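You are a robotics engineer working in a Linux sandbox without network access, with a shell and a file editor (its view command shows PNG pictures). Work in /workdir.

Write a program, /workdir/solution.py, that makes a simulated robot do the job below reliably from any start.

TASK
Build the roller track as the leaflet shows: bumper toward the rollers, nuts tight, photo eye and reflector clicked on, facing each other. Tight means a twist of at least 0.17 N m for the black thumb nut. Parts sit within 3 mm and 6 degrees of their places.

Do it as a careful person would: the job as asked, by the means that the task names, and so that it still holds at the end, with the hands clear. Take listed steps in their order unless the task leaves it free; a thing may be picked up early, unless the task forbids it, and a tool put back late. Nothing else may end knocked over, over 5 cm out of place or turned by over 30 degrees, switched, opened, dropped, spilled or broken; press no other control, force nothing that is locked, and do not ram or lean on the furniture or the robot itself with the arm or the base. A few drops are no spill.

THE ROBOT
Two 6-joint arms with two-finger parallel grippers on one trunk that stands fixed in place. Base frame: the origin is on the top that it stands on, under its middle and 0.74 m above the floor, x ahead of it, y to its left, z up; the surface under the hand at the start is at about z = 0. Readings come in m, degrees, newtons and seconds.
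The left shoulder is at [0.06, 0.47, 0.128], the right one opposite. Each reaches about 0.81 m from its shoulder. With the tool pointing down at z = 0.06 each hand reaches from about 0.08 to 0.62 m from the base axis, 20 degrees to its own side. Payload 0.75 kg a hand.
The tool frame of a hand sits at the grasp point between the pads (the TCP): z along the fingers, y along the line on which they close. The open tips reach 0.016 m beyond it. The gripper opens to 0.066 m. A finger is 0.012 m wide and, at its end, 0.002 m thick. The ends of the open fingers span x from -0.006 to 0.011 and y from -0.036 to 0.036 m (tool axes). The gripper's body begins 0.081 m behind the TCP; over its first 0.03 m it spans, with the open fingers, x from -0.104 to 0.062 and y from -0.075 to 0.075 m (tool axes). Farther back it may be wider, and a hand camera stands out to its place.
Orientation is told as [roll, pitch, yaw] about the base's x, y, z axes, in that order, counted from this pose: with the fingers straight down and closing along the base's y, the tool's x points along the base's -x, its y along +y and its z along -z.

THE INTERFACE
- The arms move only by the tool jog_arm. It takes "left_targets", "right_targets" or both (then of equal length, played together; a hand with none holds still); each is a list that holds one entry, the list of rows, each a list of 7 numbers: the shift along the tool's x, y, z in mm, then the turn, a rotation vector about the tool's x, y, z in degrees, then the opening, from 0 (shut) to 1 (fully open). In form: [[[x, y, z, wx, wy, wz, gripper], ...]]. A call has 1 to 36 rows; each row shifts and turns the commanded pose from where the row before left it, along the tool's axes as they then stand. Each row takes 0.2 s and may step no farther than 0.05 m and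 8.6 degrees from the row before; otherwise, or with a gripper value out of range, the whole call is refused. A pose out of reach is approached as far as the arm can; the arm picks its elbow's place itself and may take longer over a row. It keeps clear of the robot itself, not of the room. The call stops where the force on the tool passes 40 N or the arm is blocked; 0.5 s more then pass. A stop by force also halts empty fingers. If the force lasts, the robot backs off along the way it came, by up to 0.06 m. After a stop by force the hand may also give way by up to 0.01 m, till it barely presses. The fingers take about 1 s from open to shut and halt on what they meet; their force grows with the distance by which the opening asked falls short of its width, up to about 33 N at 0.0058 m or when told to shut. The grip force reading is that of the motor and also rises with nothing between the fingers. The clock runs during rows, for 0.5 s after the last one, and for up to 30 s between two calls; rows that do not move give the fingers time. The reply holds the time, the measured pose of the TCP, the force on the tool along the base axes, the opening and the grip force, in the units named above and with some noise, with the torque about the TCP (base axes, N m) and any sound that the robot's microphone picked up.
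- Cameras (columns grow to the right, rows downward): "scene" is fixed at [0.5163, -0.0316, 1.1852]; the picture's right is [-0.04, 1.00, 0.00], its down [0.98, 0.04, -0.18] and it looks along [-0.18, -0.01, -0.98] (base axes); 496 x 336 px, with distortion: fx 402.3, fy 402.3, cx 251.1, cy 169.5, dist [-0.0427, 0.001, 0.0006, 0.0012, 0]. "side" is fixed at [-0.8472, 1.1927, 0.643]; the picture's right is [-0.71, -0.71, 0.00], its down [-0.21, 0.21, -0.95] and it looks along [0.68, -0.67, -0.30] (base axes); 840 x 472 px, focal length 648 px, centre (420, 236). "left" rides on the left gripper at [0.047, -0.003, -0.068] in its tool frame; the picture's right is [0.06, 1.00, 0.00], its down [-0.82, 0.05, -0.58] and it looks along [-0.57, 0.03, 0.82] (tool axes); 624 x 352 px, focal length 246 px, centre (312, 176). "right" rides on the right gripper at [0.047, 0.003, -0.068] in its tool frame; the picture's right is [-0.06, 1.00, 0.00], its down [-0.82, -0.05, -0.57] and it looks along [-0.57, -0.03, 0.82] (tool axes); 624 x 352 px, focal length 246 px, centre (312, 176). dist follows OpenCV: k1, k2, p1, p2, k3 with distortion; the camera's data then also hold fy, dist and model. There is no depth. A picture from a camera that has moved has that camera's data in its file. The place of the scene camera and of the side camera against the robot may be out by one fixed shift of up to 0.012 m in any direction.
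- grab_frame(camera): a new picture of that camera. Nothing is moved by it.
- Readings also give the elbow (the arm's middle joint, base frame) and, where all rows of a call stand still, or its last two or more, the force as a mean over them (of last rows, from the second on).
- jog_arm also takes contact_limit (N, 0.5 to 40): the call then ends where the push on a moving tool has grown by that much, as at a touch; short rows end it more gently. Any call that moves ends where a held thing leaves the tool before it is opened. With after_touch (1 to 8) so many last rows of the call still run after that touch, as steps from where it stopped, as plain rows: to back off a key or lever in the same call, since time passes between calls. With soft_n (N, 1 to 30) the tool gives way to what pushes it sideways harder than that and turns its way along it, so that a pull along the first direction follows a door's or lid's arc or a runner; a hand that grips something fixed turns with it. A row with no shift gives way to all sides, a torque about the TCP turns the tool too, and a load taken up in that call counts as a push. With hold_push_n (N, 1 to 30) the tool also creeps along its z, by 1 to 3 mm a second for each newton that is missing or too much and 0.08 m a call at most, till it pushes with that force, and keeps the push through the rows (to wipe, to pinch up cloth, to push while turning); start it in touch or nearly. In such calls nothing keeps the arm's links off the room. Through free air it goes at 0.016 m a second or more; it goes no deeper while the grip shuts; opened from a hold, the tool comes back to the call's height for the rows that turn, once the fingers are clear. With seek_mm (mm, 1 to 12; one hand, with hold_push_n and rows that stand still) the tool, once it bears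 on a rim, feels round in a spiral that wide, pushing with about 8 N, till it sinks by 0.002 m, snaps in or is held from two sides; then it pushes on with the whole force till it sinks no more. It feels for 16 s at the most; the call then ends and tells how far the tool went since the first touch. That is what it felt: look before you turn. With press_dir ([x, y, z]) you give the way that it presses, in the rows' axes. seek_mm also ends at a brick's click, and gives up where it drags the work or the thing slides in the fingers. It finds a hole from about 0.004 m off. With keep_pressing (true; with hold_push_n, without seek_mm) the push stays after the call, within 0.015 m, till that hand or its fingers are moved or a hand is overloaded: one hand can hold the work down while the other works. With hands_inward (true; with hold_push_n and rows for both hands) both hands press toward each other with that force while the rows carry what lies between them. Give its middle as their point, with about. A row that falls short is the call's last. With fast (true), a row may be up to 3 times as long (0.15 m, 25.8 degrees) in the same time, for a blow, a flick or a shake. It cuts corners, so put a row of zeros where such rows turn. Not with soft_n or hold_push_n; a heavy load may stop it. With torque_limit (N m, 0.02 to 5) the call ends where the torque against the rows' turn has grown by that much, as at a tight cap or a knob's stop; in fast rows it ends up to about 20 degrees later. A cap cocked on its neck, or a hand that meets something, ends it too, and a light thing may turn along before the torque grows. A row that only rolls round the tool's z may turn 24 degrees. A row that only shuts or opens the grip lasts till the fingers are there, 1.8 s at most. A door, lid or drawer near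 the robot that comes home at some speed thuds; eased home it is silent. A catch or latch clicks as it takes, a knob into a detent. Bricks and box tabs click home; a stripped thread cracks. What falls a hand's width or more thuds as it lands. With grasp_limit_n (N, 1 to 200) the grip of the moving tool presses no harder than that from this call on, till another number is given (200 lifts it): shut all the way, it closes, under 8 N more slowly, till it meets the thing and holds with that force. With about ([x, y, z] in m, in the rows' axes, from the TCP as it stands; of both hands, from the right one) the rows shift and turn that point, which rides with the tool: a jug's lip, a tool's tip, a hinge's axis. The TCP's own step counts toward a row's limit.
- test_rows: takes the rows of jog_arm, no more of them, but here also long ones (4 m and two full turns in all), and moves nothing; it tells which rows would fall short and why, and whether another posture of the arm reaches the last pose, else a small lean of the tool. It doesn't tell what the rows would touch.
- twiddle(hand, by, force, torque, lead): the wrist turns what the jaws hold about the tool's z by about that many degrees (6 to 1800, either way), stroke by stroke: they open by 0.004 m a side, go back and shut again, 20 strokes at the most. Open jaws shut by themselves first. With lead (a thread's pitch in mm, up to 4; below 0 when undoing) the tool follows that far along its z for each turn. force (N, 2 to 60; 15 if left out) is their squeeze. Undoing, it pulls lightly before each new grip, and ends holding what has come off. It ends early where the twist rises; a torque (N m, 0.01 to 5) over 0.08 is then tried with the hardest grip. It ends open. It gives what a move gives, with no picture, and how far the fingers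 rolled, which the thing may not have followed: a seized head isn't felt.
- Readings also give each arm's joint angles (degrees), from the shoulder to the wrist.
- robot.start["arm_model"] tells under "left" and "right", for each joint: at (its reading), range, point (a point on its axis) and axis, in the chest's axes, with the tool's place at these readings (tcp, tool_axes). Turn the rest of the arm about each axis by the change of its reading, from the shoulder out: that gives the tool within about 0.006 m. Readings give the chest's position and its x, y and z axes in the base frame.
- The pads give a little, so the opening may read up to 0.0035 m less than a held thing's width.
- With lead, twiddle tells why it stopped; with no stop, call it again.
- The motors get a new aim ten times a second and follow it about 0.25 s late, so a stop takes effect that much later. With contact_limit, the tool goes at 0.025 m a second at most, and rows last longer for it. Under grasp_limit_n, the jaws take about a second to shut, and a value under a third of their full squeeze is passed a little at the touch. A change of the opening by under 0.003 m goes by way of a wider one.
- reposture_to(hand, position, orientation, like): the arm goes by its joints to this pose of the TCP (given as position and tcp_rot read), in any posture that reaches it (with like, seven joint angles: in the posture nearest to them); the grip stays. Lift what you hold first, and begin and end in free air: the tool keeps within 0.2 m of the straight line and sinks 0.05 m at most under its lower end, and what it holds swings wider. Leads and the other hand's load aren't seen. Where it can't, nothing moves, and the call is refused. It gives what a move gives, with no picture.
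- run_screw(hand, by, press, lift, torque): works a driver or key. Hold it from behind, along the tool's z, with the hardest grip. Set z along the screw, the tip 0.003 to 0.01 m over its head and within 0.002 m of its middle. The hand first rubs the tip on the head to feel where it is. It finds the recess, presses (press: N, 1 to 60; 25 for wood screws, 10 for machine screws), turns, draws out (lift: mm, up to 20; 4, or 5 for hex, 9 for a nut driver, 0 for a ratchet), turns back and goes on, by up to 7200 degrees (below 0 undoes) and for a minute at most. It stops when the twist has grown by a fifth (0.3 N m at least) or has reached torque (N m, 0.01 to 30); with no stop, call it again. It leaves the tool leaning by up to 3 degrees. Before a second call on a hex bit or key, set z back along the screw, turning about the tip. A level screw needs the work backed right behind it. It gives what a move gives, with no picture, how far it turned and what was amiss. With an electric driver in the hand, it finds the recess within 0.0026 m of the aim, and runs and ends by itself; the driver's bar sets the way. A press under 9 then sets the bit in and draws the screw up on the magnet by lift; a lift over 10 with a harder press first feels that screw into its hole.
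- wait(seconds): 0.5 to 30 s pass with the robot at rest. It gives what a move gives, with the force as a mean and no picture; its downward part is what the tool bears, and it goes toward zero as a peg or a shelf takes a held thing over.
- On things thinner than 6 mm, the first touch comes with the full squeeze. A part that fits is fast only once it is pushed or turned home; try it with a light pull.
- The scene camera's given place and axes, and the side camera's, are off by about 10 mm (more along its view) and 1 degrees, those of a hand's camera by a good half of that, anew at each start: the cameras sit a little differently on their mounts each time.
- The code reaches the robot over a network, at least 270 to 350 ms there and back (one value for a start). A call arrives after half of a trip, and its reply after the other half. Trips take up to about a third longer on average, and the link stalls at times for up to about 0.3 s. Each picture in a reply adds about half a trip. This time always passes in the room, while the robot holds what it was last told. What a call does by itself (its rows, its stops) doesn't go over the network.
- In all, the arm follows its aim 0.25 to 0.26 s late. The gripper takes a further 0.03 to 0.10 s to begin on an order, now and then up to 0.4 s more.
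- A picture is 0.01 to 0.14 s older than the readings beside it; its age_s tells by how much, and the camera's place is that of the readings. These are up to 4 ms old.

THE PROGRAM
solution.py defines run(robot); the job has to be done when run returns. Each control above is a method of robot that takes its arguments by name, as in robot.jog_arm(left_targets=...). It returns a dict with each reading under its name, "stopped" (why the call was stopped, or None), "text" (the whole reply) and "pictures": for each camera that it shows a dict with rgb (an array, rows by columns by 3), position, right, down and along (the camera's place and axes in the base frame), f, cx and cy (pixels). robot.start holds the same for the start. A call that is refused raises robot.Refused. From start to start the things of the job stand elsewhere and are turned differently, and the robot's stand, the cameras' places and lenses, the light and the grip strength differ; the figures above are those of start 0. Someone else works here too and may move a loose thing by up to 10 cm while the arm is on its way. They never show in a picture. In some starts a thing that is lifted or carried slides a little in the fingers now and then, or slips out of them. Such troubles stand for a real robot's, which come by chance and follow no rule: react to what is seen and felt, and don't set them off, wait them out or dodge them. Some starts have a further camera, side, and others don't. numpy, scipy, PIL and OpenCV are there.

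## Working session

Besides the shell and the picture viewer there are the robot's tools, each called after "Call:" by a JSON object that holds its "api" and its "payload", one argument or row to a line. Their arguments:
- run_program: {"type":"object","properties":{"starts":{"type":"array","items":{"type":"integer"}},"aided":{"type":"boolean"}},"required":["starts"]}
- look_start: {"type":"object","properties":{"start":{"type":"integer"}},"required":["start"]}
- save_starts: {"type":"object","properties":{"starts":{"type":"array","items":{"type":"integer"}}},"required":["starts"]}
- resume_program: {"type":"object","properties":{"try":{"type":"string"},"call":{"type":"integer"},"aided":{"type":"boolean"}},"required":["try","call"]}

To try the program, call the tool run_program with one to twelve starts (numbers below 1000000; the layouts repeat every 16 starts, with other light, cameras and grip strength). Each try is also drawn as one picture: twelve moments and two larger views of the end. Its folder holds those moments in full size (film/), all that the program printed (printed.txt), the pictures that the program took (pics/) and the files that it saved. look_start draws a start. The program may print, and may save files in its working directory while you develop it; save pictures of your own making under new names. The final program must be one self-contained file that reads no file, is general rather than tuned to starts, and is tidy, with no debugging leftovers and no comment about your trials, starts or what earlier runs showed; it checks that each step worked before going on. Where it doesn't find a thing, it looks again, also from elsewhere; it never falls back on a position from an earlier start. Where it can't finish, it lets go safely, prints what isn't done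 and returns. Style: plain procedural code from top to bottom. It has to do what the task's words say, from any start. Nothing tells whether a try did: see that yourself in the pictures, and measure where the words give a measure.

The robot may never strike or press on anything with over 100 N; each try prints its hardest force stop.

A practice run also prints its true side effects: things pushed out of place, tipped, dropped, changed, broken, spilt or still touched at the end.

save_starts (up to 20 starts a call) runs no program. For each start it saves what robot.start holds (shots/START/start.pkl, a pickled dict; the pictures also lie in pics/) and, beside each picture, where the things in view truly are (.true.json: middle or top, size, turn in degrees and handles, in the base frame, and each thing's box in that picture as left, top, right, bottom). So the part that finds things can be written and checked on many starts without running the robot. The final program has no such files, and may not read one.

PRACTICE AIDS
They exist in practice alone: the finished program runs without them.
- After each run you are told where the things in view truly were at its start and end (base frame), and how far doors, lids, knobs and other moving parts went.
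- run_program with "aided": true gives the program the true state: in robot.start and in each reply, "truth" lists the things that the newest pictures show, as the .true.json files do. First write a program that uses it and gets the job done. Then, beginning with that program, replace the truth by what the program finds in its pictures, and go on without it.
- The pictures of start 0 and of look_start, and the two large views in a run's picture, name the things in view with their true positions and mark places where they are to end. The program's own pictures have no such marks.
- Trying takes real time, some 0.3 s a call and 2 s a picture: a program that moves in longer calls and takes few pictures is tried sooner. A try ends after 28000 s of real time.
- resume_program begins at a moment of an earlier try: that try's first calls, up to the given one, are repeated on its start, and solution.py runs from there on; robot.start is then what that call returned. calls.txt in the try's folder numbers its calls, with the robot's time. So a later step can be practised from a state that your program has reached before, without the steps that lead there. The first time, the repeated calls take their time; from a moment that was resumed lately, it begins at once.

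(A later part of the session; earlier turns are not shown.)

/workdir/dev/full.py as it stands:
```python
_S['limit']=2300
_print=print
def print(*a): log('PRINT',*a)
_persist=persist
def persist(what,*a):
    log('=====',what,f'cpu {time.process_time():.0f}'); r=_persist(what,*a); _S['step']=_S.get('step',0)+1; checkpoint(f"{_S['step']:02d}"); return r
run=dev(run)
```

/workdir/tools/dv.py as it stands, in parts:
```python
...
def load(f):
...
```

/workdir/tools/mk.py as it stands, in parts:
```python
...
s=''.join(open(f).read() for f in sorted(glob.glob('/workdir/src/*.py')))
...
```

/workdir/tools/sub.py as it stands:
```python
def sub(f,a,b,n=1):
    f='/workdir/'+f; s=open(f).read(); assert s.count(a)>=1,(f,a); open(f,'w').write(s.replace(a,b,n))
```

Call:
{"api": "run_program", "payload": {
  "starts": [48,49,50,51,52,53]
}}

```text
start 48: the program crashed; ended at 0 s after 0 calls; force stops 0; side effects: none; picture: runs/019_start48/film.png
truly, at the start (base frame, m): roller track bed middle [0.335, -0.007, 0.033], turned 9.0 degrees; white bearing strip middle [0.426, 0.314, 0.018], turned 178.0 degrees; teal guide rail middle [0.36, 0.393, 0.014], turned 0.0 degrees; white bearing strip middle [0.458, 0.251, 0.018], turned 0.0 degrees; teal guide rail middle [0.36, 0.348, 0.014], turned 0.0 degrees; steel roller middle [0.275, -0.299, 0.018], turned -110.0 degrees; steel roller middle [0.201, -0.189, 0.01], turned 85.0 degrees; steel roller middle [0.573, -0.467, 0.01], turned 151.0 degrees; steel roller middle [0.371, -0.295, 0.018], turned 0.0 degrees; steel roller middle [0.56, -0.332, 0.01], turned -57.0 degrees; steel roller middle [0.446, -0.519, 0.01], turned -173.0 degrees; orange brake roller middle [0.074, -0.285, 0.01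], turned 172.0 degrees; orange brake roller middle [0.411, -0.171, 0.014], turned 178.0 degrees; yellow end stop middle [0.426, 0.208, 0.034], turned -90.0 degrees; black thumb nut middle [0.206, -0.469, 0.007], turned 162.0 degrees; black thumb nut middle [0.321, -0.222, 0.015], turned -150.0 degrees
truly, at the end (base frame, m): roller track bed middle [0.335, -0.007, 0.033], turned 9.0 degrees; white bearing strip middle [0.426, 0.314, 0.018], turned 178.0 degrees; teal guide rail middle [0.36, 0.393, 0.014], turned 0.0 degrees; white bearing strip middle [0.458, 0.251, 0.018], turned 0.0 degrees; teal guide rail middle [0.36, 0.348, 0.014], turned 0.0 degrees; steel roller middle [0.275, -0.299, 0.018], turned -110.0 degrees; steel roller middle [0.201, -0.189, 0.01], turned 85.0 degrees; steel roller middle [0.573, -0.467, 0.01], turned 151.0 degrees; steel roller middle [0.371, -0.295, 0.018], turned 0.0 degrees; steel roller middle [0.56, -0.332, 0.01], turned -57.0 degrees; steel roller middle [0.446, -0.519, 0.01], turned -173.0 degrees; orange brake roller middle [0.074, -0.285, 0.01], turned 172.0 degrees; orange brake roller middle [0.411, -0.171, 0.014], turned 178.0 degrees; yellow end stop middle [0.426, 0.208, 0.034], turned -90.0 degrees; black thumb nut middle [0.206, -0.469, 0.007], turned 162.0 degrees; black thumb nut middle [0.321, -0.222, 0.015], turned -150.0 degrees
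Traceback (most recent call last):
  File "solution.py", line 1794, in run
    try: f(_R(robot))
         ~^^^^^^^^^^^
  File "solution.py", line 1736, in run
    undone = [] if persist(*steps.pop()) else ['everything, as the bed was not found']
                   ~~~~~~~^^^^^^^^^^^^^^
  File "solution.py", line 1819, in persist
    log('=====',what,f'cpu {time.process_time():.0f}'); r=_persist(what,*a); _S['step']=_S.get('step',0)+1; checkpoint(f"{_S['step']:02d}"); return r
    ~~~^^^^^^^^^^^^^^^^^^^^^^^^^^^^^^^^^^^^^^^^^^^^^^^
  File "solution.py", line 1753, in log
    def log(*a): print(f"[{_S['n']} {_S['t']:.0f}s]",*a,file=_LOG)
                 ~~~~~^^^^^^^^^^^^^^^^^^^^^^^^^^^^^^^^^^^^^^^^^^^^
TypeError: print() got an unexpected keyword argument 'file'

During handling of the above exception, another exception occurred:

Traceback (most recent call last):
  File "solution.py", line 1795, in run
    except Exception: log(traceback.format_exc()); print(traceback.format_exc()[-300:])
                      ~~~^^^^^^^^^^^^^^^^^^^^^^^^
  File "solution.py", line 1753, in log
    def log(*a): print(f"[{_S['n']} {_S['t']:.0f}s]",*a,file=_LOG)
                 ~~~~~^^^^^^^^^^^^^^^^^^^^^^^^^^^^^^^^^^^^^^^^^^^^
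TypeError: print() got an unexpected keyword argument 'file'

start 49: the program crashed; ended at 0 s after 0 calls; force stops 0; side effects: none; picture: runs/019_start49/film.png
truly, at the start (base frame, m): roller track bed middle [0.306, 0.016, 0.033], turned 17.0 degrees; white bearing strip middle [0.448, 0.504, 0.01], turned 0.0 degrees; teal guide rail middle [0.397, 0.416, 0.014], turned 5.0 degrees; white bearing strip middle [0.326, 0.275, 0.018], turned 0.0 degrees; teal guide rail middle [0.326, 0.365, 0.014], turned 0.0 degrees; steel roller middle [0.077, -0.304, 0.01], turned 42.0 degrees; steel roller middle [0.262, -0.311, 0.018], turned 0.0 degrees; steel roller middle [0.224, -0.171, 0.01], turned -87.0 degrees; steel roller middle [0.376, -0.31, 0.018], turned 0.0 degrees; steel roller middle [0.605, -0.249, 0.01], turned -173.0 degrees; steel roller middle [0.287, -0.505, 0.01], turned 99.0 degrees; orange brake roller middle [0.3, -0.311, 0.018], turned 0.0 degrees; orange brake roller middle [0.452, -0.31, 0.018], turned 0.0 degrees; yellow end stop middle [0.392, 0.225, 0.034], turned -90.0 degrees; black thumb nut middle [0.171, -0.352, 0.007], turned 37.0 degrees; black thumb nut middle [0.504, -0.336, 0.015], turned 112.0 degrees
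truly, at the end (base frame, m): roller track bed middle [0.306, 0.016, 0.033], turned 17.0 degrees; white bearing strip middle [0.448, 0.504, 0.01], turned 0.0 degrees; teal guide rail middle [0.397, 0.416, 0.014], turned 5.0 degrees; white bearing strip middle [0.326, 0.275, 0.018], turned 0.0 degrees; teal guide rail middle [0.326, 0.365, 0.014], turned 0.0 degrees; steel roller middle [0.077, -0.304, 0.01], turned 42.0 degrees; steel roller middle [0.262, -0.311, 0.018], turned 0.0 degrees; steel roller middle [0.224, -0.171, 0.01], turned -87.0 degrees; steel roller middle [0.376, -0.31, 0.018], turned 0.0 degrees; steel roller middle [0.605, -0.249, 0.01], turned -173.0 degrees; steel roller middle [0.287, -0.505, 0.01], turned 99.0 degrees; orange brake roller middle [0.3, -0.311, 0.018], turned 0.0 degrees; orange brake roller middle [0.452, -0.31, 0.018], turned 0.0 degrees; yellow end stop middle [0.392, 0.225, 0.034], turned -90.0 degrees; black thumb nut middle [0.171, -0.352, 0.007], turned 37.0 degrees; black thumb nut middle [0.504, -0.336, 0.015], turned 112.0 degrees
Traceback (most recent call last):
  File "solution.py", line 1794, in run
    try: f(_R(robot))
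         ~^^^^^^^^^^^
  File "solution.py", line 1736, in run
    undone = [] if persist(*steps.pop()) else ['everything, as the bed was not found']
                   ~~~~~~~^^^^^^^^^^^^^^
  File "solution.py", line 1819, in persist
    log('=====',what,f'cpu {time.process_time():.0f}'); r=_persist(what,*a); _S['step']=_S.get('step',0)+1; checkpoint(f"{_S['step']:02d}"); return r
    ~~~^^^^^^^^^^^^^^^^^^^^^^^^^^^^^^^^^^^^^^^^^^^^^^^
  File "solution.py", line 1753, in log
    def log(*a): print(f"[{_S['n']} {_S['t']:.0f}s]",*a,file=_LOG)
                 ~~~~~^^^^^^^^^^^^^^^^^^^^^^^^^^^^^^^^^^^^^^^^^^^^
TypeError: print() got an unexpected keyword argument 'file'

During handling of the above exception, another exception occurred:

Traceback (most recent call last):
  File "solution.py", line 1795, in run
    except Exception: log(traceback.format_exc()); print(traceback.format_exc()[-300:])
                      ~~~^^^^^^^^^^^^^^^^^^^^^^^^
  File "solution.py", line 1753, in log
    def log(*a): print(f"[{_S['n']} {_S['t']:.0f}s]",*a,file=_LOG)
                 ~~~~~^^^^^^^^^^^^^^^^^^^^^^^^^^^^^^^^^^^^^^^^^^^^
TypeError: print() got an unexpected keyword argument 'file'

start 50: the program crashed; ended at 0 s after 0 calls; force stops 0; side effects: none; picture: runs/019_start50/film.png
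truly, at the start (base frame, m): roller track bed middle [0.28, 0.054, 0.033], turned 180.0 degrees; white bearing strip middle [0.302, 0.363, 0.018], turned 0.0 degrees; teal guide rail middle [0.309, 0.551, 0.006], turned -16.0 degrees; white bearing strip middle [0.302, 0.318, 0.018], turned 0.0 degrees; teal guide rail middle [0.342, 0.416, 0.014], turned 4.0 degrees; steel roller middle [0.025, -0.129, 0.01], turned -91.0 degrees; steel roller middle [0.354, -0.108, 0.01], turned 109.0 degrees; steel roller middle [0.283, -0.244, 0.018], turned 0.0 degrees; steel roller middle [0.462, -0.424, 0.01], turned -89.0 degrees; steel roller middle [0.359, -0.244, 0.018], turned 0.0 degrees; steel roller middle [0.435, -0.244, 0.018], turned 0.0 degrees; orange brake roller middle [0.557, -0.323, 0.01], turned 30.0 degrees; orange brake roller middle [0.397, -0.244, 0.018], turned 0.0 degrees; yellow end stop middle [0.368, 0.268, 0.034], turned -90.0 degrees; black thumb nut middle [0.271, -0.459, 0.007], turned 92.0 degrees; black thumb nut middle [0.186, -0.38, 0.015], turned -16.0 degrees
truly, at the end (base frame, m): roller track bed middle [0.28, 0.054, 0.033], turned 180.0 degrees; white bearing strip middle [0.302, 0.363, 0.018], turned 0.0 degrees; teal guide rail middle [0.309, 0.551, 0.006], turned -16.0 degrees; white bearing strip middle [0.302, 0.318, 0.018], turned 0.0 degrees; teal guide rail middle [0.342, 0.416, 0.014], turned 4.0 degrees; steel roller middle [0.025, -0.129, 0.01], turned -91.0 degrees; steel roller middle [0.354, -0.108, 0.01], turned 109.0 degrees; steel roller middle [0.283, -0.244, 0.018], turned 0.0 degrees; steel roller middle [0.462, -0.424, 0.01], turned -89.0 degrees; steel roller middle [0.359, -0.244, 0.018], turned 0.0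 degrees; steel roller middle [0.435, -0.244, 0.018], turned 0.0 degrees; orange brake roller middle [0.557, -0.323, 0.01], turned 30.0 degrees; orange brake roller middle [0.397, -0.244, 0.018], turned 0.0 degrees; yellow end stop middle [0.368, 0.268, 0.034], turned -90.0 degrees; black thumb nut middle [0.271, -0.459, 0.007], turned 92.0 degrees; black thumb nut middle [0.186, -0.38, 0.015], turned -16.0 degrees
Traceback (most recent call last):
  File "solution.py", line 1794, in run
    try: f(_R(robot))
         ~^^^^^^^^^^^
  File "solution.py", line 1736, in run
    undone = [] if persist(*steps.pop()) else ['everything, as the bed was not found']
                   ~~~~~~~^^^^^^^^^^^^^^
  File "solution.py", line 1819, in persist
    log('=====',what,f'cpu {time.process_time():.0f}'); r=_persist(what,*a); _S['step']=_S.get('step',0)+1; checkpoint(f"{_S['step']:02d}"); return r
    ~~~^^^^^^^^^^^^^^^^^^^^^^^^^^^^^^^^^^^^^^^^^^^^^^^
  File "solution.py", line 1753, in log
    def log(*a): print(f"[{_S['n']} {_S['t']:.0f}s]",*a,file=_LOG)
                 ~~~~~^^^^^^^^^^^^^^^^^^^^^^^^^^^^^^^^^^^^^^^^^^^^
TypeError: print() got an unexpected keyword argument 'file'

During handling of the above exception, another exception occurred:

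Traceback (most recent call last):
  File "solution.py", line 1795, in run
    except Exception: log(traceback.format_exc()); print(traceback.format_exc()[-300:])
                      ~~~^^^^^^^^^^^^^^^^^^^^^^^^
  File "solution.py", line 1753, in log
    def log(*a): print(f"[{_S['n']} {_S['t']:.0f}s]",*a,file=_LOG)
                 ~~~~~^^^^^^^^^^^^^^^^^^^^^^^^^^^^^^^^^^^^^^^^^^^^
TypeError: print() got an unexpected keyword argument 'file'

start 51: the program crashed; ended at 0 s after 0 calls; force stops 0; side effects: none; picture: runs/019_start51/film.png
truly, at the start (base frame, m): roller track bed middle [0.311, -0.019, 0.033], turned -91.0 degrees; white bearing strip middle [0.383, 0.34, 0.018], turned 178.0 degrees; teal guide rail middle [0.352, 0.403, 0.014], turned 0.0 degrees; white bearing strip middle [0.318, 0.499, 0.01], turned -8.0 degrees; teal guide rail middle [0.322, 0.262, 0.014], turned -1.0 degrees; steel roller middle [0.219, -0.294, 0.018], turned 0.0 degrees; steel roller middle [0.257, -0.294, 0.018], turned 0.0 degrees; steel roller middle [0.275, -0.474, 0.01], turned 77.0 degrees; steel roller middle [0.379, -0.463, 0.015], turned 176.0 degrees; steel roller middle [0.409, -0.294, 0.018], turned 0.0 degrees; steel roller middle [0.63, -0.354, 0.01], turned 2.0 degrees; orange brake roller middle [0.295, -0.294, 0.018], turned 0.0 degrees; orange brake roller middle [0.087, -0.186, 0.01], turned 129.0 degrees; yellow end stop middle [0.418, 0.218, 0.034], turned -90.0 degrees; black thumb nut middle [0.537, -0.458, 0.007], turned 23.0 degrees; black thumb nut middle [0.568, -0.327, 0.007], turned -130.0 degrees
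truly, at the end (base frame, m): roller track bed middle [0.311, -0.019, 0.033], turned -91.0 degrees; white bearing strip middle [0.383, 0.34, 0.018], turned 178.0 degrees; teal guide rail middle [0.352, 0.403, 0.014], turned 0.0 degrees; white bearing strip middle [0.318, 0.499, 0.01], turned -8.0 degrees; teal guide rail middle [0.322, 0.262, 0.014], turned -1.0 degrees; steel roller middle [0.219, -0.294, 0.018], turned 0.0 degrees; steel roller middle [0.257, -0.294, 0.018], turned 0.0 degrees; steel roller middle [0.275, -0.474, 0.01], turned 77.0 degrees; steel roller middle [0.379, -0.463, 0.015], turned 176.0 degrees; steel roller middle [0.409, -0.294, 0.018], turned 0.0 degrees; steel roller middle [0.63, -0.354, 0.01], turned 2.0 degrees; orange brake roller middle [0.295, -0.294, 0.018], turned 0.0 degrees; orange brake roller middle [0.087, -0.186, 0.01], turned 129.0 degrees; yellow end stop middle [0.418, 0.218, 0.034], turned -90.0 degrees; black thumb nut middle [0.537, -0.458, 0.007], turned 23.0 degrees; black thumb nut middle [0.568, -0.327, 0.007], turned -130.0 degrees
Traceback (most recent call last):
  File "solution.py", line 1794, in run
    try: f(_R(robot))
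         ~^^^^^^^^^^^
  File "solution.py", line 1736, in run
    undone = [] if persist(*steps.pop()) else ['everything, as the bed was not found']
                   ~~~~~~~^^^^^^^^^^^^^^
  File "solution.py", line 1819, in persist
    log('=====',what,f'cpu {time.process_time():.0f}'); r=_persist(what,*a); _S['step']=_S.get('step',0)+1; checkpoint(f"{_S['step']:02d}"); return r
    ~~~^^^^^^^^^^^^^^^^^^^^^^^^^^^^^^^^^^^^^^^^^^^^^^^
  File "solution.py", line 1753, in log
    def log(*a): print(f"[{_S['n']} {_S['t']:.0f}s]",*a,file=_LOG)
                 ~~~~~^^^^^^^^^^^^^^^^^^^^^^^^^^^^^^^^^^^^^^^^^^^^
TypeError: print() got an unexpected keyword argument 'file'

During handling of the above exception, another exception occurred:

Traceback (most recent call last):
  File "solution.py", line 1795, in run
    except Exception: log(traceback.format_exc()); print(traceback.format_exc()[-300:])
                      ~~~^^^^^^^^^^^^^^^^^^^^^^^^
  File "solution.py", line 1753, in log
    def log(*a): print(f"[{_S['n']} {_S['t']:.0f}s]",*a,file=_LOG)
                 ~~~~~^^^^^^^^^^^^^^^^^^^^^^^^^^^^^^^^^^^^^^^^^^^^
TypeError: print() got an unexpected keyword argument 'file'

start 52: the program crashed; ended at 0 s after 0 calls; force stops 0; side effects: none; picture: runs/019_start52/film.png
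truly, at the start (base frame, m): roller track bed middle [0.265, -0.065, 0.033], turned -90.0 degrees; white bearing strip middle [0.306, 0.251, 0.018], turned -1.0 degrees; teal guide rail middle [0.307, 0.341, 0.014], turned -1.0 degrees; white bearing strip middle [0.382, 0.438, 0.01], turned 1.0 degrees; teal guide rail middle [0.234, 0.382, 0.006], turned 180.0 degrees; steel roller middle [-0.015, -0.223, 0.01], turned -172.0 degrees; steel roller middle [0.327, -0.587, 0.01], turned -122.0 degrees; steel roller middle [0.428, -0.036, 0.01], turned -19.0 degrees; steel roller middle [0.321, -0.344, 0.018], turned 0.0 degrees; steel roller middle [0.359, -0.344, 0.018], turned 0.0 degrees; steel roller middle [0.435, -0.344, 0.018], turned 0.0 degrees; orange brake roller middle [0.245, -0.344, 0.018], turned 0.0 degrees; orange brake roller middle [0.397, -0.344, 0.018], turned 0.0 degrees; yellow end stop middle [0.371, 0.155, 0.034], turned -91.0 degrees; black thumb nut middle [0.282, -0.49, 0.008], turned -73.0 degrees; black thumb nut middle [0.213, -0.45, 0.015], turned 141.0 degrees
truly, at the end (base frame, m): roller track bed middle [0.265, -0.065, 0.033], turned -90.0 degrees; white bearing strip middle [0.306, 0.251, 0.018], turned -1.0 degrees; teal guide rail middle [0.307, 0.341, 0.014], turned -1.0 degrees; white bearing strip middle [0.382, 0.438, 0.01], turned 1.0 degrees; teal guide rail middle [0.234, 0.382, 0.006], turned 180.0 degrees; steel roller middle [-0.015, -0.223, 0.01], turned -172.0 degrees; steel roller middle [0.327, -0.587, 0.01], turned -122.0 degrees; steel roller middle [0.428, -0.036, 0.01], turned -19.0 degrees; steel roller middle [0.321, -0.344, 0.018], turned 0.0 degrees; steel roller middle [0.359, -0.344, 0.018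], turned 0.0 degrees; steel roller middle [0.435, -0.344, 0.018], turned 0.0 degrees; orange brake roller middle [0.245, -0.344, 0.018], turned 0.0 degrees; orange brake roller middle [0.397, -0.344, 0.018], turned 0.0 degrees; yellow end stop middle [0.371, 0.155, 0.034], turned -91.0 degrees; black thumb nut middle [0.282, -0.49, 0.008], turned -73.0 degrees; black thumb nut middle [0.213, -0.45, 0.015], turned 141.0 degrees
Traceback (most recent call last):
  File "solution.py", line 1794, in run
    try: f(_R(robot))
         ~^^^^^^^^^^^
  File "solution.py", line 1736, in run
    undone = [] if persist(*steps.pop()) else ['everything, as the bed was not found']
                   ~~~~~~~^^^^^^^^^^^^^^
  File "solution.py", line 1819, in persist
    log('=====',what,f'cpu {time.process_time():.0f}'); r=_persist(what,*a); _S['step']=_S.get('step',0)+1; checkpoint(f"{_S['step']:02d}"); return r
    ~~~^^^^^^^^^^^^^^^^^^^^^^^^^^^^^^^^^^^^^^^^^^^^^^^
  File "solution.py", line 1753, in log
    def log(*a): print(f"[{_S['n']} {_S['t']:.0f}s]",*a,file=_LOG)
                 ~~~~~^^^^^^^^^^^^^^^^^^^^^^^^^^^^^^^^^^^^^^^^^^^^
TypeError: print() got an unexpected keyword argument 'file'

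During handling of the above exception, another exception occurred:

Traceback (most recent call last):
  File "solution.py", line 1795, in run
    except Exception: log(traceback.format_exc()); print(traceback.format_exc()[-300:])
                      ~~~^^^^^^^^^^^^^^^^^^^^^^^^
  File "solution.py", line 1753, in log
    def log(*a): print(f"[{_S['n']} {_S['t']:.0f}s]",*a,file=_LOG)
                 ~~~~~^^^^^^^^^^^^^^^^^^^^^^^^^^^^^^^^^^^^^^^^^^^^
TypeError: print() got an unexpected keyword argument 'file'

start 53: the program crashed; ended at 0 s after 0 calls; force stops 0; side effects: none; picture: runs/019_start53/film.png
truly, at the start (base frame, m): roller track bed middle [0.312, -0.023, 0.033], turned -88.0 degrees; white bearing strip middle [0.351, 0.325, 0.018], turned -3.0 degrees; teal guide rail middle [0.357, 0.483, 0.011], turned 147.0 degrees; white bearing strip middle [0.349, 0.28, 0.018], turned -3.0 degrees; teal guide rail middle [0.104, 0.238, 0.006], turned -96.0 degrees; steel roller middle [0.15, 0.007, 0.01], turned 1.0 degrees; steel roller middle [0.257, -0.294, 0.018], turned 0.0 degrees; steel roller middle [0.382, -0.497, 0.01], turned -64.0 degrees; steel roller middle [0.114, -0.32, 0.01], turned -137.0 degrees; steel roller middle [0.409, -0.294, 0.018], turned 0.0 degrees; steel roller middle [0.487, 0.065, 0.01], turned -169.0 degrees; orange brake roller middle [0.65, -0.432, 0.01], turned -13.0 degrees; orange brake roller middle [0.447, -0.294, 0.018], turned 0.0 degrees; yellow end stop middle [0.411, 0.226, 0.034], turned -93.0 degrees; black thumb nut middle [0.311, -0.227, 0.015], turned -53.0 degrees; black thumb nut middle [0.22, -0.443, 0.011], turned -8.0 degrees
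truly, at the end (base frame, m): roller track bed middle [0.312, -0.023, 0.033], turned -88.0 degrees; white bearing strip middle [0.351, 0.325, 0.018], turned -3.0 degrees; teal guide rail middle [0.357, 0.483, 0.011], turned 147.0 degrees; white bearing strip middle [0.349, 0.28, 0.018], turned -3.0 degrees; teal guide rail middle [0.104, 0.238, 0.006], turned -96.0 degrees; steel roller middle [0.15, 0.007, 0.01], turned 1.0 degrees; steel roller middle [0.257, -0.294, 0.018], turned 0.0 degrees; steel roller middle [0.382, -0.497, 0.01], turned -64.0 degrees; steel roller middle [0.114, -0.32, 0.01], turned -137.0 degrees; steel roller middle [0.409, -0.294, 0.018], turned 0.0 degrees; steel roller middle [0.487, 0.065, 0.01], turned -169.0 degrees; orange brake roller middle [0.65, -0.432, 0.01], turned -13.0 degrees; orange brake roller middle [0.447, -0.294, 0.018], turned 0.0 degrees; yellow end stop middle [0.411, 0.226, 0.034], turned -93.0 degrees; black thumb nut middle [0.311, -0.227, 0.015], turned -53.0 degrees; black thumb nut middle [0.22, -0.443, 0.011], turned -8.0 degrees
Traceback (most recent call last):
  File "solution.py", line 1794, in run
    try: f(_R(robot))
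         ~^^^^^^^^^^^
  File "solution.py", line 1736, in run
    undone = [] if persist(*steps.pop()) else ['everything, as the bed was not found']
                   ~~~~~~~^^^^^^^^^^^^^^
  File "solution.py", line 1819, in persist
    log('=====',what,f'cpu {time.process_time():.0f}'); r=_persist(what,*a); _S['step']=_S.get('step',0)+1; checkpoint(f"{_S['step']:02d}"); return r
    ~~~^^^^^^^^^^^^^^^^^^^^^^^^^^^^^^^^^^^^^^^^^^^^^^^
  File "solution.py", line 1753, in log
    def log(*a): print(f"[{_S['n']} {_S['t']:.0f}s]",*a,file=_LOG)
                 ~~~~~^^^^^^^^^^^^^^^^^^^^^^^^^^^^^^^^^^^^^^^^^^^^
TypeError: print() got an unexpected keyword argument 'file'

During handling of the above exception, another exception occurred:

Traceback (most recent call last):
  File "solution.py", line 1795, in run
    except Exception: log(traceback.format_exc()); print(traceback.format_exc()[-300:])
                      ~~~^^^^^^^^^^^^^^^^^^^^^^^^
  File "solution.py", line 1753, in log
    def log(*a): print(f"[{_S['n']} {_S['t']:.0f}s]",*a,file=_LOG)
                 ~~~~~^^^^^^^^^^^^^^^^^^^^^^^^^^^^^^^^^^^^^^^^^^^^
TypeError: print() got an unexpected keyword argument 'file'
```

```bash
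cd /workdir && sed -i 's/^def log(\*a): print(f"\[{_S\[.n.\]} {_S\[.t.\]:.0f}s\]",\*a,file=_LOG)/_print=print\ndef log(*a): _print(f"[{_S['"'n'"']} {_S['"'t'"']:.0f}s]",*a,file=_LOG)/; s/log(traceback.format_exc()); print(traceback.format_exc()\[-300:\])/log(traceback.format_exc()); _print(traceback.format_exc()[-150:])/' dev/hook.py && sed -i '/^_print=print/d' dev/full.py && sed -n 1,7p dev/hook.py && cat > tools/smoke.py <<'E'
# runs solution.py for a few calls on a stub robot, to catch slips in the wrappers
import os,pickle,runpy,numpy as np
os.environ['OPENBLAS_NUM_THREADS']='1'
os.makedirs('/tmp/smoke_start0',exist_ok=True); os.chdir('/tmp/smoke_start0')
st=pickle.load(open('/workdir/shots/0/start.pkl','rb')); st.pop('truth',None)
class R:
    start=st; n=0
    class Refused(Exception): pass
    def jog_arm(s,**a):
        s.n+=1
        if s.n>6: raise SystemExit('smoke ok')
        return dict(st,stopped=None,text='')
    def grab_frame(s,camera): return dict(pictures=st['pictures'],text='',time=1)
runpy.run_path('/workdir/solution.py')['run'](R())
E
python tools/mk.py dev/full.py && python tools/smoke.py; tail -3 /tmp/smoke_start0/log.txt | cut -c1-200
```

```text
import pickle,time,sys,traceback,os
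np.set_printoptions(precision=2,suppress=True,linewidth=200)
_LOG=open('log.txt','w',buffering=1)
_S=dict(n=0,pics=0,t=0,cur=None)
_print=print
def log(*a): _print(f"[{_S['n']} {_S['t']:.0f}s]",*a,file=_LOG)
def down(x,y,z,yaw=0,pitch=0): return pose((x,y,z),(0,0,yaw))@pose(turn=(0,180+pitch,0))
[7 0s]   > jog_arm {} F [0.3, -0.6, 1.2] M [0.05, 0.01, 0.0] open 0.0659 0.1 
[8 0s]   > jog_arm {} F [0.1, 0.0, -0.8] M [0.02, -0.01, 0.02] open 0.0659 0.1 
[9 1s]   p3 BED m0.59 n513 [-0.05 -0.01  0.03  0.02  0.03  0.  ] sd [1.1 1.3 2.4 0.8 0.7 0.3] 0.1ssmoke ok
```

Call:
{"api": "run_program", "payload": {
  "starts": [48,49,50,51,52,53]
}}

```text
start 48: the simulator could not run this start; take another

start 49: the simulator could not run this start; take another

start 50: the program ran to its end; ended at 285 s after 123 calls; force stops 0; side effects: none; picture: runs/020_start50/film.png
truly, at the start (base frame, m): roller track bed middle [0.28, 0.054, 0.033], turned 180.0 degrees; white bearing strip middle [0.302, 0.363, 0.018], turned 0.0 degrees; teal guide rail middle [0.309, 0.551, 0.006], turned -16.0 degrees; white bearing strip middle [0.302, 0.318, 0.018], turned 0.0 degrees; teal guide rail middle [0.342, 0.416, 0.014], turned 4.0 degrees; steel roller middle [0.025, -0.129, 0.01], turned -91.0 degrees; steel roller middle [0.354, -0.108, 0.01], turned 109.0 degrees; steel roller middle [0.283, -0.244, 0.018], turned 0.0 degrees; steel roller middle [0.462, -0.424, 0.01], turned -89.0 degrees; steel roller middle [0.359, -0.244, 0.018], turned 0.0 degrees; steel roller middle [0.435, -0.244, 0.018], turned 0.0 degrees; orange brake roller middle [0.557, -0.323, 0.01], turned 30.0 degrees; orange brake roller middle [0.397, -0.244,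 0.018], turned 0.0 degrees; yellow end stop middle [0.368, 0.268, 0.034], turned -90.0 degrees; black thumb nut middle [0.271, -0.459, 0.007], turned 92.0 degrees; black thumb nut middle [0.186, -0.38, 0.015], turned -16.0 degrees
truly, at the end (base frame, m): roller track bed middle [0.28, 0.054, 0.033], turned 180.0 degrees; white bearing strip middle [0.293, -0.01, 0.028], turned 180.0 degrees; teal guide rail middle [0.309, 0.551, 0.006], turned -16.0 degrees; white bearing strip middle [0.302, 0.318, 0.018], turned 0.0 degrees; teal guide rail middle [0.342, 0.416, 0.014], turned 4.0 degrees; steel roller middle [0.025, -0.129, 0.01], turned -91.0 degrees; steel roller middle [0.354, -0.108, 0.01], turned 109.0 degrees; steel roller middle [0.283, -0.244, 0.018], turned 0.0 degrees; steel roller middle [0.462, -0.424, 0.01], turned -89.0 degrees; steel roller middle [0.359, -0.244, 0.018], turned 0.0 degrees; steel roller middle [0.435, -0.244, 0.018], turned 0.0 degrees; orange brake roller middle [0.557, -0.323, 0.01], turned 30.0 degrees; orange brake roller middle [0.397, -0.244, 0.018], turned 0.0 degrees; yellow end stop middle [0.368, 0.268, 0.034], turned -90.0 degrees; black thumb nut middle [0.271, -0.459, 0.007], turned 92.0 degrees; black thumb nut middle [0.186, -0.38, 0.015], turned -16.0 degrees

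start 51: the program ran to its end; ended at 585 s after 282 calls; force stops 1, the hardest at 40 N; side effects: track roller is still touched; picture: runs/020_start51/film.png
truly, at the start (base frame, m): roller track bed middle [0.311, -0.019, 0.033], turned -91.0 degrees; white bearing strip middle [0.383, 0.34, 0.018], turned 178.0 degrees; teal guide rail middle [0.352, 0.403, 0.014], turned 0.0 degrees; white bearing strip middle [0.318, 0.499, 0.01], turned -8.0 degrees; teal guide rail middle [0.322, 0.262, 0.014], turned -1.0 degrees; steel roller middle [0.219, -0.294, 0.018], turned 0.0 degrees; steel roller middle [0.257, -0.294, 0.018], turned 0.0 degrees; steel roller middle [0.275, -0.474, 0.01], turned 77.0 degrees; steel roller middle [0.379, -0.463, 0.015], turned 176.0 degrees; steel roller middle [0.409, -0.294, 0.018], turned 0.0 degrees; steel roller middle [0.63, -0.354, 0.01], turned 2.0 degrees; orange brake roller middle [0.295, -0.294, 0.018], turned 0.0 degrees; orange brake roller middle [0.087, -0.186, 0.01], turned 129.0 degrees; yellow end stop middle [0.418, 0.218, 0.034], turned -90.0 degrees; black thumb nut middle [0.537, -0.458, 0.007], turned 23.0 degrees; black thumb nut middle [0.568, -0.327, 0.007], turned -130.0 degrees
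truly, at the end (base frame, m): roller track bed middle [0.311, -0.017, 0.033], turned -91.0 degrees; white bearing strip middle [0.376, -0.004, 0.028], turned 89.0 degrees; teal guide rail middle [0.352, 0.403, 0.014], turned 0.0 degrees; white bearing strip middle [0.246, -0.002, 0.028], turned -91.0 degrees; teal guide rail middle [0.322, 0.262, 0.014], turned -1.0 degrees; steel roller middle [0.219, -0.294, 0.018], turned 0.0 degrees; steel roller middle [0.257, -0.294, 0.018], turned 0.0 degrees; steel roller middle [0.275, -0.474, 0.01], turned 77.0 degrees; steel roller middle [0.315, 0.115, 0.127], turned -90.0 degrees; steel roller middle [0.409, -0.294, 0.018], turned 0.0 degrees; steel roller middle [0.63, -0.354, 0.01], turned 2.0 degrees; orange brake roller middle [0.295, -0.294, 0.018], turned 0.0 degrees; orange brake roller middle [0.087, -0.186, 0.01], turned 129.0 degrees; yellow end stop middle [0.418, 0.218, 0.034], turned -90.0 degrees; black thumb nut middle [0.537, -0.458, 0.007], turned 23.0 degrees; black thumb nut middle [0.568, -0.327, 0.007], turned -130.0 degrees

start 52: the program ran to its end; ended at 616 s after 294 calls; force stops 0; side effects: track roller is still touched; picture: runs/020_start52/film.png
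truly, at the start (base frame, m): roller track bed middle [0.265, -0.065, 0.033], turned -90.0 degrees; white bearing strip middle [0.306, 0.251, 0.018], turned -1.0 degrees; teal guide rail middle [0.307, 0.341, 0.014], turned -1.0 degrees; white bearing strip middle [0.382, 0.438, 0.01], turned 1.0 degrees; teal guide rail middle [0.234, 0.382, 0.006], turned 180.0 degrees; steel roller middle [-0.015, -0.223, 0.01], turned -172.0 degrees; steel roller middle [0.327, -0.587, 0.01], turned -122.0 degrees; steel roller middle [0.428, -0.036, 0.01], turned -19.0 degrees; steel roller middle [0.321, -0.344, 0.018], turned 0.0 degrees; steel roller middle [0.359, -0.344, 0.018], turned 0.0 degrees; steel roller middle [0.435, -0.344, 0.018], turned 0.0 degrees; orange brake roller middle [0.245, -0.344, 0.018], turned 0.0 degrees; orange brake roller middle [0.397, -0.344, 0.018], turned 0.0 degrees; yellow end stop middle [0.371, 0.155, 0.034], turned -91.0 degrees; black thumb nut middle [0.282, -0.49, 0.008], turned -73.0 degrees; black thumb nut middle [0.213, -0.45, 0.015], turned 141.0 degrees
truly, at the end (base frame, m): roller track bed middle [0.265, -0.065, 0.033], turned -90.0 degrees; white bearing strip middle [0.33, -0.053, 0.028], turned -90.0 degrees; teal guide rail middle [0.307, 0.341, 0.014], turned -1.0 degrees; white bearing strip middle [0.2, -0.052, 0.028], turned 90.0 degrees; teal guide rail middle [0.234, 0.382, 0.006], turned 180.0 degrees; steel roller middle [-0.015, -0.223, 0.01], turned -172.0 degrees; steel roller middle [0.263, 0.071, 0.135], turned 90.0 degrees; steel roller middle [0.428, -0.036, 0.01], turned -19.0 degrees; steel roller middle [0.321, -0.344, 0.018], turned 0.0 degrees; steel roller middle [0.359, -0.344, 0.018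], turned 0.0 degrees; steel roller middle [0.435, -0.344, 0.018], turned 0.0 degrees; orange brake roller middle [0.245, -0.344, 0.018], turned 0.0 degrees; orange brake roller middle [0.397, -0.344, 0.018], turned 0.0 degrees; yellow end stop middle [0.371, 0.156, 0.034], turned -91.0 degrees; black thumb nut middle [0.282, -0.49, 0.008], turned -73.0 degrees; black thumb nut middle [0.213, -0.45, 0.015], turned 141.0 degrees

start 53: the program ran to its end; ended at 400 s after 163 calls; force stops 0; side effects: none; picture: runs/020_start53/film.png
truly, at the start (base frame, m): roller track bed middle [0.312, -0.023, 0.033], turned -88.0 degrees; white bearing strip middle [0.351, 0.325, 0.018], turned -3.0 degrees; teal guide rail middle [0.357, 0.483, 0.011], turned 147.0 degrees; white bearing strip middle [0.349, 0.28, 0.018], turned -3.0 degrees; teal guide rail middle [0.104, 0.238, 0.006], turned -96.0 degrees; steel roller middle [0.15, 0.007, 0.01], turned 1.0 degrees; steel roller middle [0.257, -0.294, 0.018], turned 0.0 degrees; steel roller middle [0.382, -0.497, 0.01], turned -64.0 degrees; steel roller middle [0.114, -0.32, 0.01], turned -137.0 degrees; steel roller middle [0.409, -0.294, 0.018], turned 0.0 degrees; steel roller middle [0.487, 0.065, 0.01], turned -169.0 degrees; orange brake roller middle [0.65, -0.432, 0.01], turned -13.0 degrees; orange brake roller middle [0.447, -0.294, 0.018], turned 0.0 degrees; yellow end stop middle [0.411, 0.226, 0.034], turned -93.0 degrees; black thumb nut middle [0.311, -0.227, 0.015], turned -53.0 degrees; black thumb nut middle [0.22, -0.443, 0.011], turned -8.0 degrees
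truly, at the end (base frame, m): roller track bed middle [0.312, -0.023, 0.033], turned -88.0 degrees; white bearing strip middle [0.352, 0.324, 0.018], turned -4.0 degrees; teal guide rail middle [0.357, 0.484, 0.011], turned 147.0 degrees; white bearing strip middle [0.376, -0.008, 0.028], turned -88.0 degrees; teal guide rail middle [0.104, 0.238, 0.006], turned -96.0 degrees; steel roller middle [0.15, 0.007, 0.01], turned 1.0 degrees; steel roller middle [0.257, -0.294, 0.018], turned 0.0 degrees; steel roller middle [0.382, -0.497, 0.01], turned -64.0 degrees; steel roller middle [0.114, -0.32, 0.01], turned -137.0 degrees; steel roller middle [0.409, -0.294, 0.018], turned 0.0 degrees; steel roller middle [0.487, 0.065, 0.01], turned -169.0 degrees; orange brake roller middle [0.65, -0.432, 0.01], turned -13.0 degrees; orange brake roller middle [0.447, -0.294, 0.018], turned 0.0 degrees; yellow end stop middle [0.411, 0.226, 0.034], turned -93.0 degrees; black thumb nut middle [0.311, -0.227, 0.015], turned -53.0 degrees; black thumb nut middle [0.22, -0.443, 0.011], turned -8.0 degrees
```

```bash
cd /workdir; ls runs | grep ^020; for s in 48 49 50 51 52 53; do echo "== $s"; grep -a "PRINT\|Error\|=====" runs/020_start$s/log.txt | cut -c1-170 | uniq -f2 -c | head -20; done
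```

```text
020_start48
020_start49
020_start50
020_start51
020_start52
020_start53
== 48
      1 [0 0s] ===== find the bed cpu 1
      1 [20 64s] ===== fit the strip cpu 6
== 49
      1 [0 0s] ===== find the bed cpu 1
      1 [19 55s] ===== fit the strip cpu 5
== 50
      1 [0 0s] ===== find the bed cpu 1
      1 [20 63s] ===== fit the strip cpu 6
      1 [78 184s] PRINT fit the strip: the other hand did not get the strip
      1 [107 252s] ===== fit the strip cpu 281
      8 [107 252s] PRINT fit the strip: no grip suits the strip
      1 [122 277s] ===== take the hands away cpu 283
      1 [123 285s] PRINT Not done: fit the strip; fit the steel roller; fit the steel roller; fit the steel roller; fit the steel roller; fit the steel roller; fit the steel roll
== 51
      1 [0 0s] ===== find the bed cpu 1
      1 [20 61s] ===== fit the strip cpu 6
      1 [85 178s] ===== fit the strip cpu 235
      1 [120 261s] ===== fit the steel roller cpu 238
      1 [162 346s] PRINT fit the steel roller: the steel roller does not go in
      1 [171 365s] PRINT fit the steel roller: the bed is not where it was
      2 [203 437s] PRINT fit the steel roller: the steel roller does not go in
      1 [271 566s] PRINT fit the steel roller: stopped in row 5 (right hand): the force on the tool passed its limit at 40 N (the readings are from after the stop); the commanded
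      3 [273 570s] PRINT fit the steel roller: the steel roller cannot be put down
      1 [275 573s] ===== take the hands away cpu 252
      8 [275 573s] PRINT take the hands away: the steel roller cannot be put down
      1 [282 584s] PRINT Not done: fit the steel roller; fit the steel roller; fit the steel roller; fit the steel roller; fit the steel roller; fit the steel roller; fit the ora
== 52
      1 [0 0s] ===== find the bed cpu 1
      1 [20 60s] ===== fit the strip cpu 5
      1 [86 187s] ===== fit the strip cpu 242
      1 [139 309s] PRINT fit the strip: the strip does not sit in its place
      1 [171 370s] ===== fit the steel roller cpu 248
      3 [212 462s] PRINT fit the steel roller: the steel roller does not go in
      5 [283 600s] PRINT fit the steel roller: the steel roller cannot be put down
      1 [287 606s] ===== take the hands away cpu 255
      8 [287 606s] PRINT take the hands away: the steel roller cannot be put down
      1 [294 616s] PRINT Not done: fit the steel roller; fit the steel roller; fit the steel roller; fit the steel roller; fit the steel roller; fit the steel roller; fit the ora
== 53
      1 [0 0s] ===== find the bed cpu 1
      1 [20 64s] ===== fit the strip cpu 6
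      1 [85 187s] ===== fit the strip cpu 244
      8 [100 234s] PRINT fit the strip: the other hand did not get the strip
      1 [156 376s] ===== take the hands away cpu 249
      1 [163 400s] PRINT Not done: fit the strip; fit the steel roller; fit the steel roller; fit the steel roller; fit the steel roller; fit the steel roller; fit the steel roll
```

```bash
cd /workdir && for s in 48 50 51; do ls -l --time-style=full-iso runs/020_start$s | awk '{print $7,$9}' | grep "solution\|ck_\|p027\|p028\|p029\|film.png\|log" | cut -c1-8,19- | tr '\n' ' '; echo; done; tail -2 runs/020_start48/log.txt | cut -c1-200; ls runs/020_start48 | tr '\n' ' '; free -m; python -c "import threadpoolctl" ; python -c "import numpy; print(numpy.__version__); numpy.show_config()" | grep -i "name\|version" | head -8; env | grep -i "thread\|omp"
```

```text
00:39:35 ck_01.pkl 00:41:26 log.txt 00:41:05 p027.pkl 00:38:34 solution.py 
00:39:34 ck_01.pkl 01:08:49 ck_02.pkl 01:09:14 ck_03.pkl 01:09:21 ck_04.pkl 00:00:00 film.png 01:09:21 log.txt 00:41:13 p027.pkl 01:06:09 p028.pkl 01:06:22 p029.pkl 00:38:35 solution.py 
00:39:31 ck_01.pkl 01:06:53 ck_02.pkl 01:08:59 ck_03.pkl 01:18:10 ck_04.pkl 01:18:26 ck_05.pkl 00:00:00 film.png 01:18:26 log.txt 00:41:05 p027.pkl 01:05:59 p028.pkl 01:06:13 p029.pkl 00:38:31 solution.py 
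[61 134s]   stock steel roller 0.31 0.29 0.27 0.25 0.24 0.23 0.09 0.06
[61 134s]   stock photo eye 0.41 0.40
ck_01.pkl log.txt p002.pkl p003.pkl p004.pkl p005.pkl p006.pkl p007.pkl p008.pkl p009.pkl p010.pkl p011.pkl p012.pkl p013.pkl p014.pkl p015.pkl p016.pkl p017.pkl p018.pkl p019.pkl p020.pkl p021.pkl p022.pkl p023.pkl p024.pkl p025.pkl p026.pkl p027.pkl pics printed.txt solution.py                total        used        free      shared  buff/cache   available
Mem:            3987         344        3676          13         180        3643
Swap:              0           0           0
      "name": "gcc",
      "version": "14.2.1",
      "name": "cython",
      "version": "3.2.1",
      "name": "gcc",
      "version": "14.2.1",
      "name": "scipy-openblas",
      "version": "0.3.30",Traceback (most recent call last):
  File "<string>", line 1, in <module>
    import threadpoolctl
ModuleNotFoundError: No module named 'threadpoolctl'
numpy/__config__.py:155: UserWarning: Install `pyyaml` for better output
  warnings.warn("Install `pyyaml` for better output", stacklevel=1)
```

```bash
cd /workdir && f() { grep -av "  > " runs/020_start$1/log.txt | cut -c1-165; }; f 50 | sed -n '/stock refl/,/no grip/p' | head -48
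```

```text
[61 139s]   stock reflector 0.44 0.43 0.21
[61 139s] PLAN strip left 4.6793206110080545 True False [303.24 359.91  22.  ] lean 29.483291626244768 x -27.22871870790034
[64 146s]   p29 STRIP m0.86 n225 [ 0.97  0.21  0.42 -0.58  0.13  0.03] sd [1.  0.1 1.2 1.4 1.  0.1] 0.1s
[64 146s]   p29 STRIP m0.75 n209 [0.17 0.35 0.95 0.75 0.44 0.01] sd [1.1 0.2 1.1 1.6 1.  0.2] 0.0s
[64 146s] hold 0.0 30
[66 150s]   hold_at True [-2.1  0.  -0.7] [ 0.5 -1.  -0.2]
[67 152s] at grip [ 0.24 -0.46 -0.18 -0.27  0.18 -0.09]
[68 153s] closed 13.4 14
[70 156s]   p30 STRIP m0.72 n113 [ 0.11 -0.27  2.24 -0.08 -0.54 -0.37] sd [100.    1.1   1.2 100.    0.8   0.1] 0.1s
[73 168s]   p31 STRIP m0.59 n112 [-0.17 -0.03 -0.37 -0.02  1.08 -0.03] sd [100.    1.1   1.2 100.    0.9   0.1] 0.1s
[73 168s]   p31 STRIP m0.62 n112 [-0.16 -0.01 -0.63 -0.02  1.52 -0.02] sd [100.    1.1   1.2 100.    0.9   0.1] 0.1s
[76 177s]   p32 STRIP m0.34 n344 [-1.52 -0.08  3.57  0.51  0.25 -0.51] sd [0.6 0.5 1.8 1.4 0.8 0.1] 0.1s
[78 184s] PRINT fit the strip: the other hand did not get the strip
[79 187s] PLAN strip left 3.943596242715662 True False [292.4    0.28 156.88] lean 60.08277421800771 x -27.22871870790034
[81 188s]   p33 STRIP m0.62 n112 [-0.05 -0.11 -0.48 -0.04  0.31 -0.23] sd [100.    1.1   1.2 100.    0.8   0.1] 0.1s
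[84 196s]   p34 STRIP m0.36 n340 [-1.13 -0.22  3.75  0.51 -0.12 -0.39] sd [0.5 0.5 1.7 1.5 0.8 0.1] 0.1s
[85 199s]   hold_at True [-0.4  0.8 -0.4]
[86 201s] at grip [-0.23  0.28  0.28  0.1   0.08  0.12]
[87 202s] closed 13.4 14
[92 216s]   p35 STRIP m0.34 n262 [ 0.06  0.36 -1.58  0.5  -0.91 -0.11] sd [0.4 0.4 1.  1.2 0.9 0.1] 0.1s
[92 216s]   p35 STRIP m0.35 n260 [-0.05  0.55 -2.22  1.07 -1.47 -0.09] sd [0.4 0.3 0.9 1.  0.8 0.1] 0.1s
[92 216s] place 2.2427272738598414 24 lean 29.862327556982866
[94 225s]   p36 STRIP m0.36 n263 [-0.03  0.82 -1.67  0.81 -1.14 -0.63] sd [0.3 0.3 0.8 1.  0.6 0.1] 0.1s
[94 225s]   p36 STRIP m0.37 n260 [-0.72  0.95 -2.49  1.18 -1.82 -0.61] sd [0.3 0.3 0.8 0.9 0.7 0.1] 0.1s
[94 225s]   p36 BED m0.67 n471 [ 0.64 -0.64  0.63 -0.2  -0.06  0.09] sd [0.2 0.2 0.4 0.2 0.2 0.1] 0.0s
[96 228s]   p37 STRIP m0.39 n262 [ 0.03  0.76 -1.23  0.72 -0.77 -0.6 ] sd [0.3 0.4 0.7 1.1 0.5 0.1] 0.1s
[96 228s]   p37 STRIP m0.41 n250 [-0.02  0.82 -1.58  0.96 -1.1  -0.58] sd [0.3 0.4 0.7 1.3 0.5 0.1] 0.1s
[96 228s]   p37 BED m0.67 n349 [-0.09 -0.29  0.13  0.03 -0.07  0.06] sd [0.2 0.4 0.8 0.6 0.2 0.1] 0.0s
[99 233s]   hold_at True [ 0.6 -4.1 -0.5] [-1.1 -0.5 -2.5] [ 0.1  1.3 -2.5] [ 0.5 -0.3 -1.7]
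[99 233s] hover True [-0.47  0.34 50.34 -0.47  0.07 50.45]
[101 235s]   p38 STRIP m0.39 n255 [-1.31  0.14 -0.38  0.45 -1.47  0.19] sd [0.3 0.3 0.8 1.  0.5 0.1] 0.1s
[101 235s]   p38 STRIP m0.40 n254 [-1.45  0.19 -0.35  0.62 -1.59  0.21] sd [0.3 0.3 0.8 0.9 0.5 0.1] 0.1s
[101 235s]   p38 BED m0.68 n397 [-0.06  0.22  0.48  0.04 -0.   -0.01] sd [0.1 0.2 0.5 0.5 0.2 0.1] 0.0s
[101 235s] down [-1.85  0.29 39.95 -1.93  0.42 45.44]
[103 243s]   p39 STRIP m0.39 n255 [ 0.04  0.09 -0.11  0.4  -0.08  0.02] sd [0.4 0.3 0.8 0.9 0.6 0.1] 0.1s
[103 243s]   p39 STRIP m0.41 n266 [13.74  0.21  0.22  0.77  1.78 -0.1 ] sd [0.2 0.3 0.6 0.9 0.5 0.1] 0.1s
[103 243s]   p39 BED m0.71 n378 [ 0.25  0.16  0.06  0.05 -0.05  0.  ] sd [0.1 0.2 0.5 0.5 0.2 0.1] 0.0s
[103 243s] wiggled [-1.05  0.74 41.51 -1.05  0.91 40.92]
[104 248s] seated 2 [-1.08 -0.76  2.28 -1.08 -0.38  1.  ] [0.4 1.  6.2]
[107 252s]   p40 BED m0.56 n1057 [-0.   -0.54 -0.32  0.06 -0.04  0.  ] sd [0.2 0.2 0.4 0.2 0.2 0.1] 0.1s
[107 252s]   p40 STRIP m0.48 n381 [-0.31 -0.07  0.49 -0.13 -0.07  0.05] sd [0.4 0.3 1.7 1.1 0.8 0.1] 0.0s
[107 252s] result [-0.31 -0.17  0.36 -0.31  0.02  0.61] [-0.13 -0.07  0.05]
[107 252s] CHECKPOINT 02
[107 252s] ===== fit the strip cpu 281
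[107 252s] PRINT fit the strip: no grip suits the strip
```

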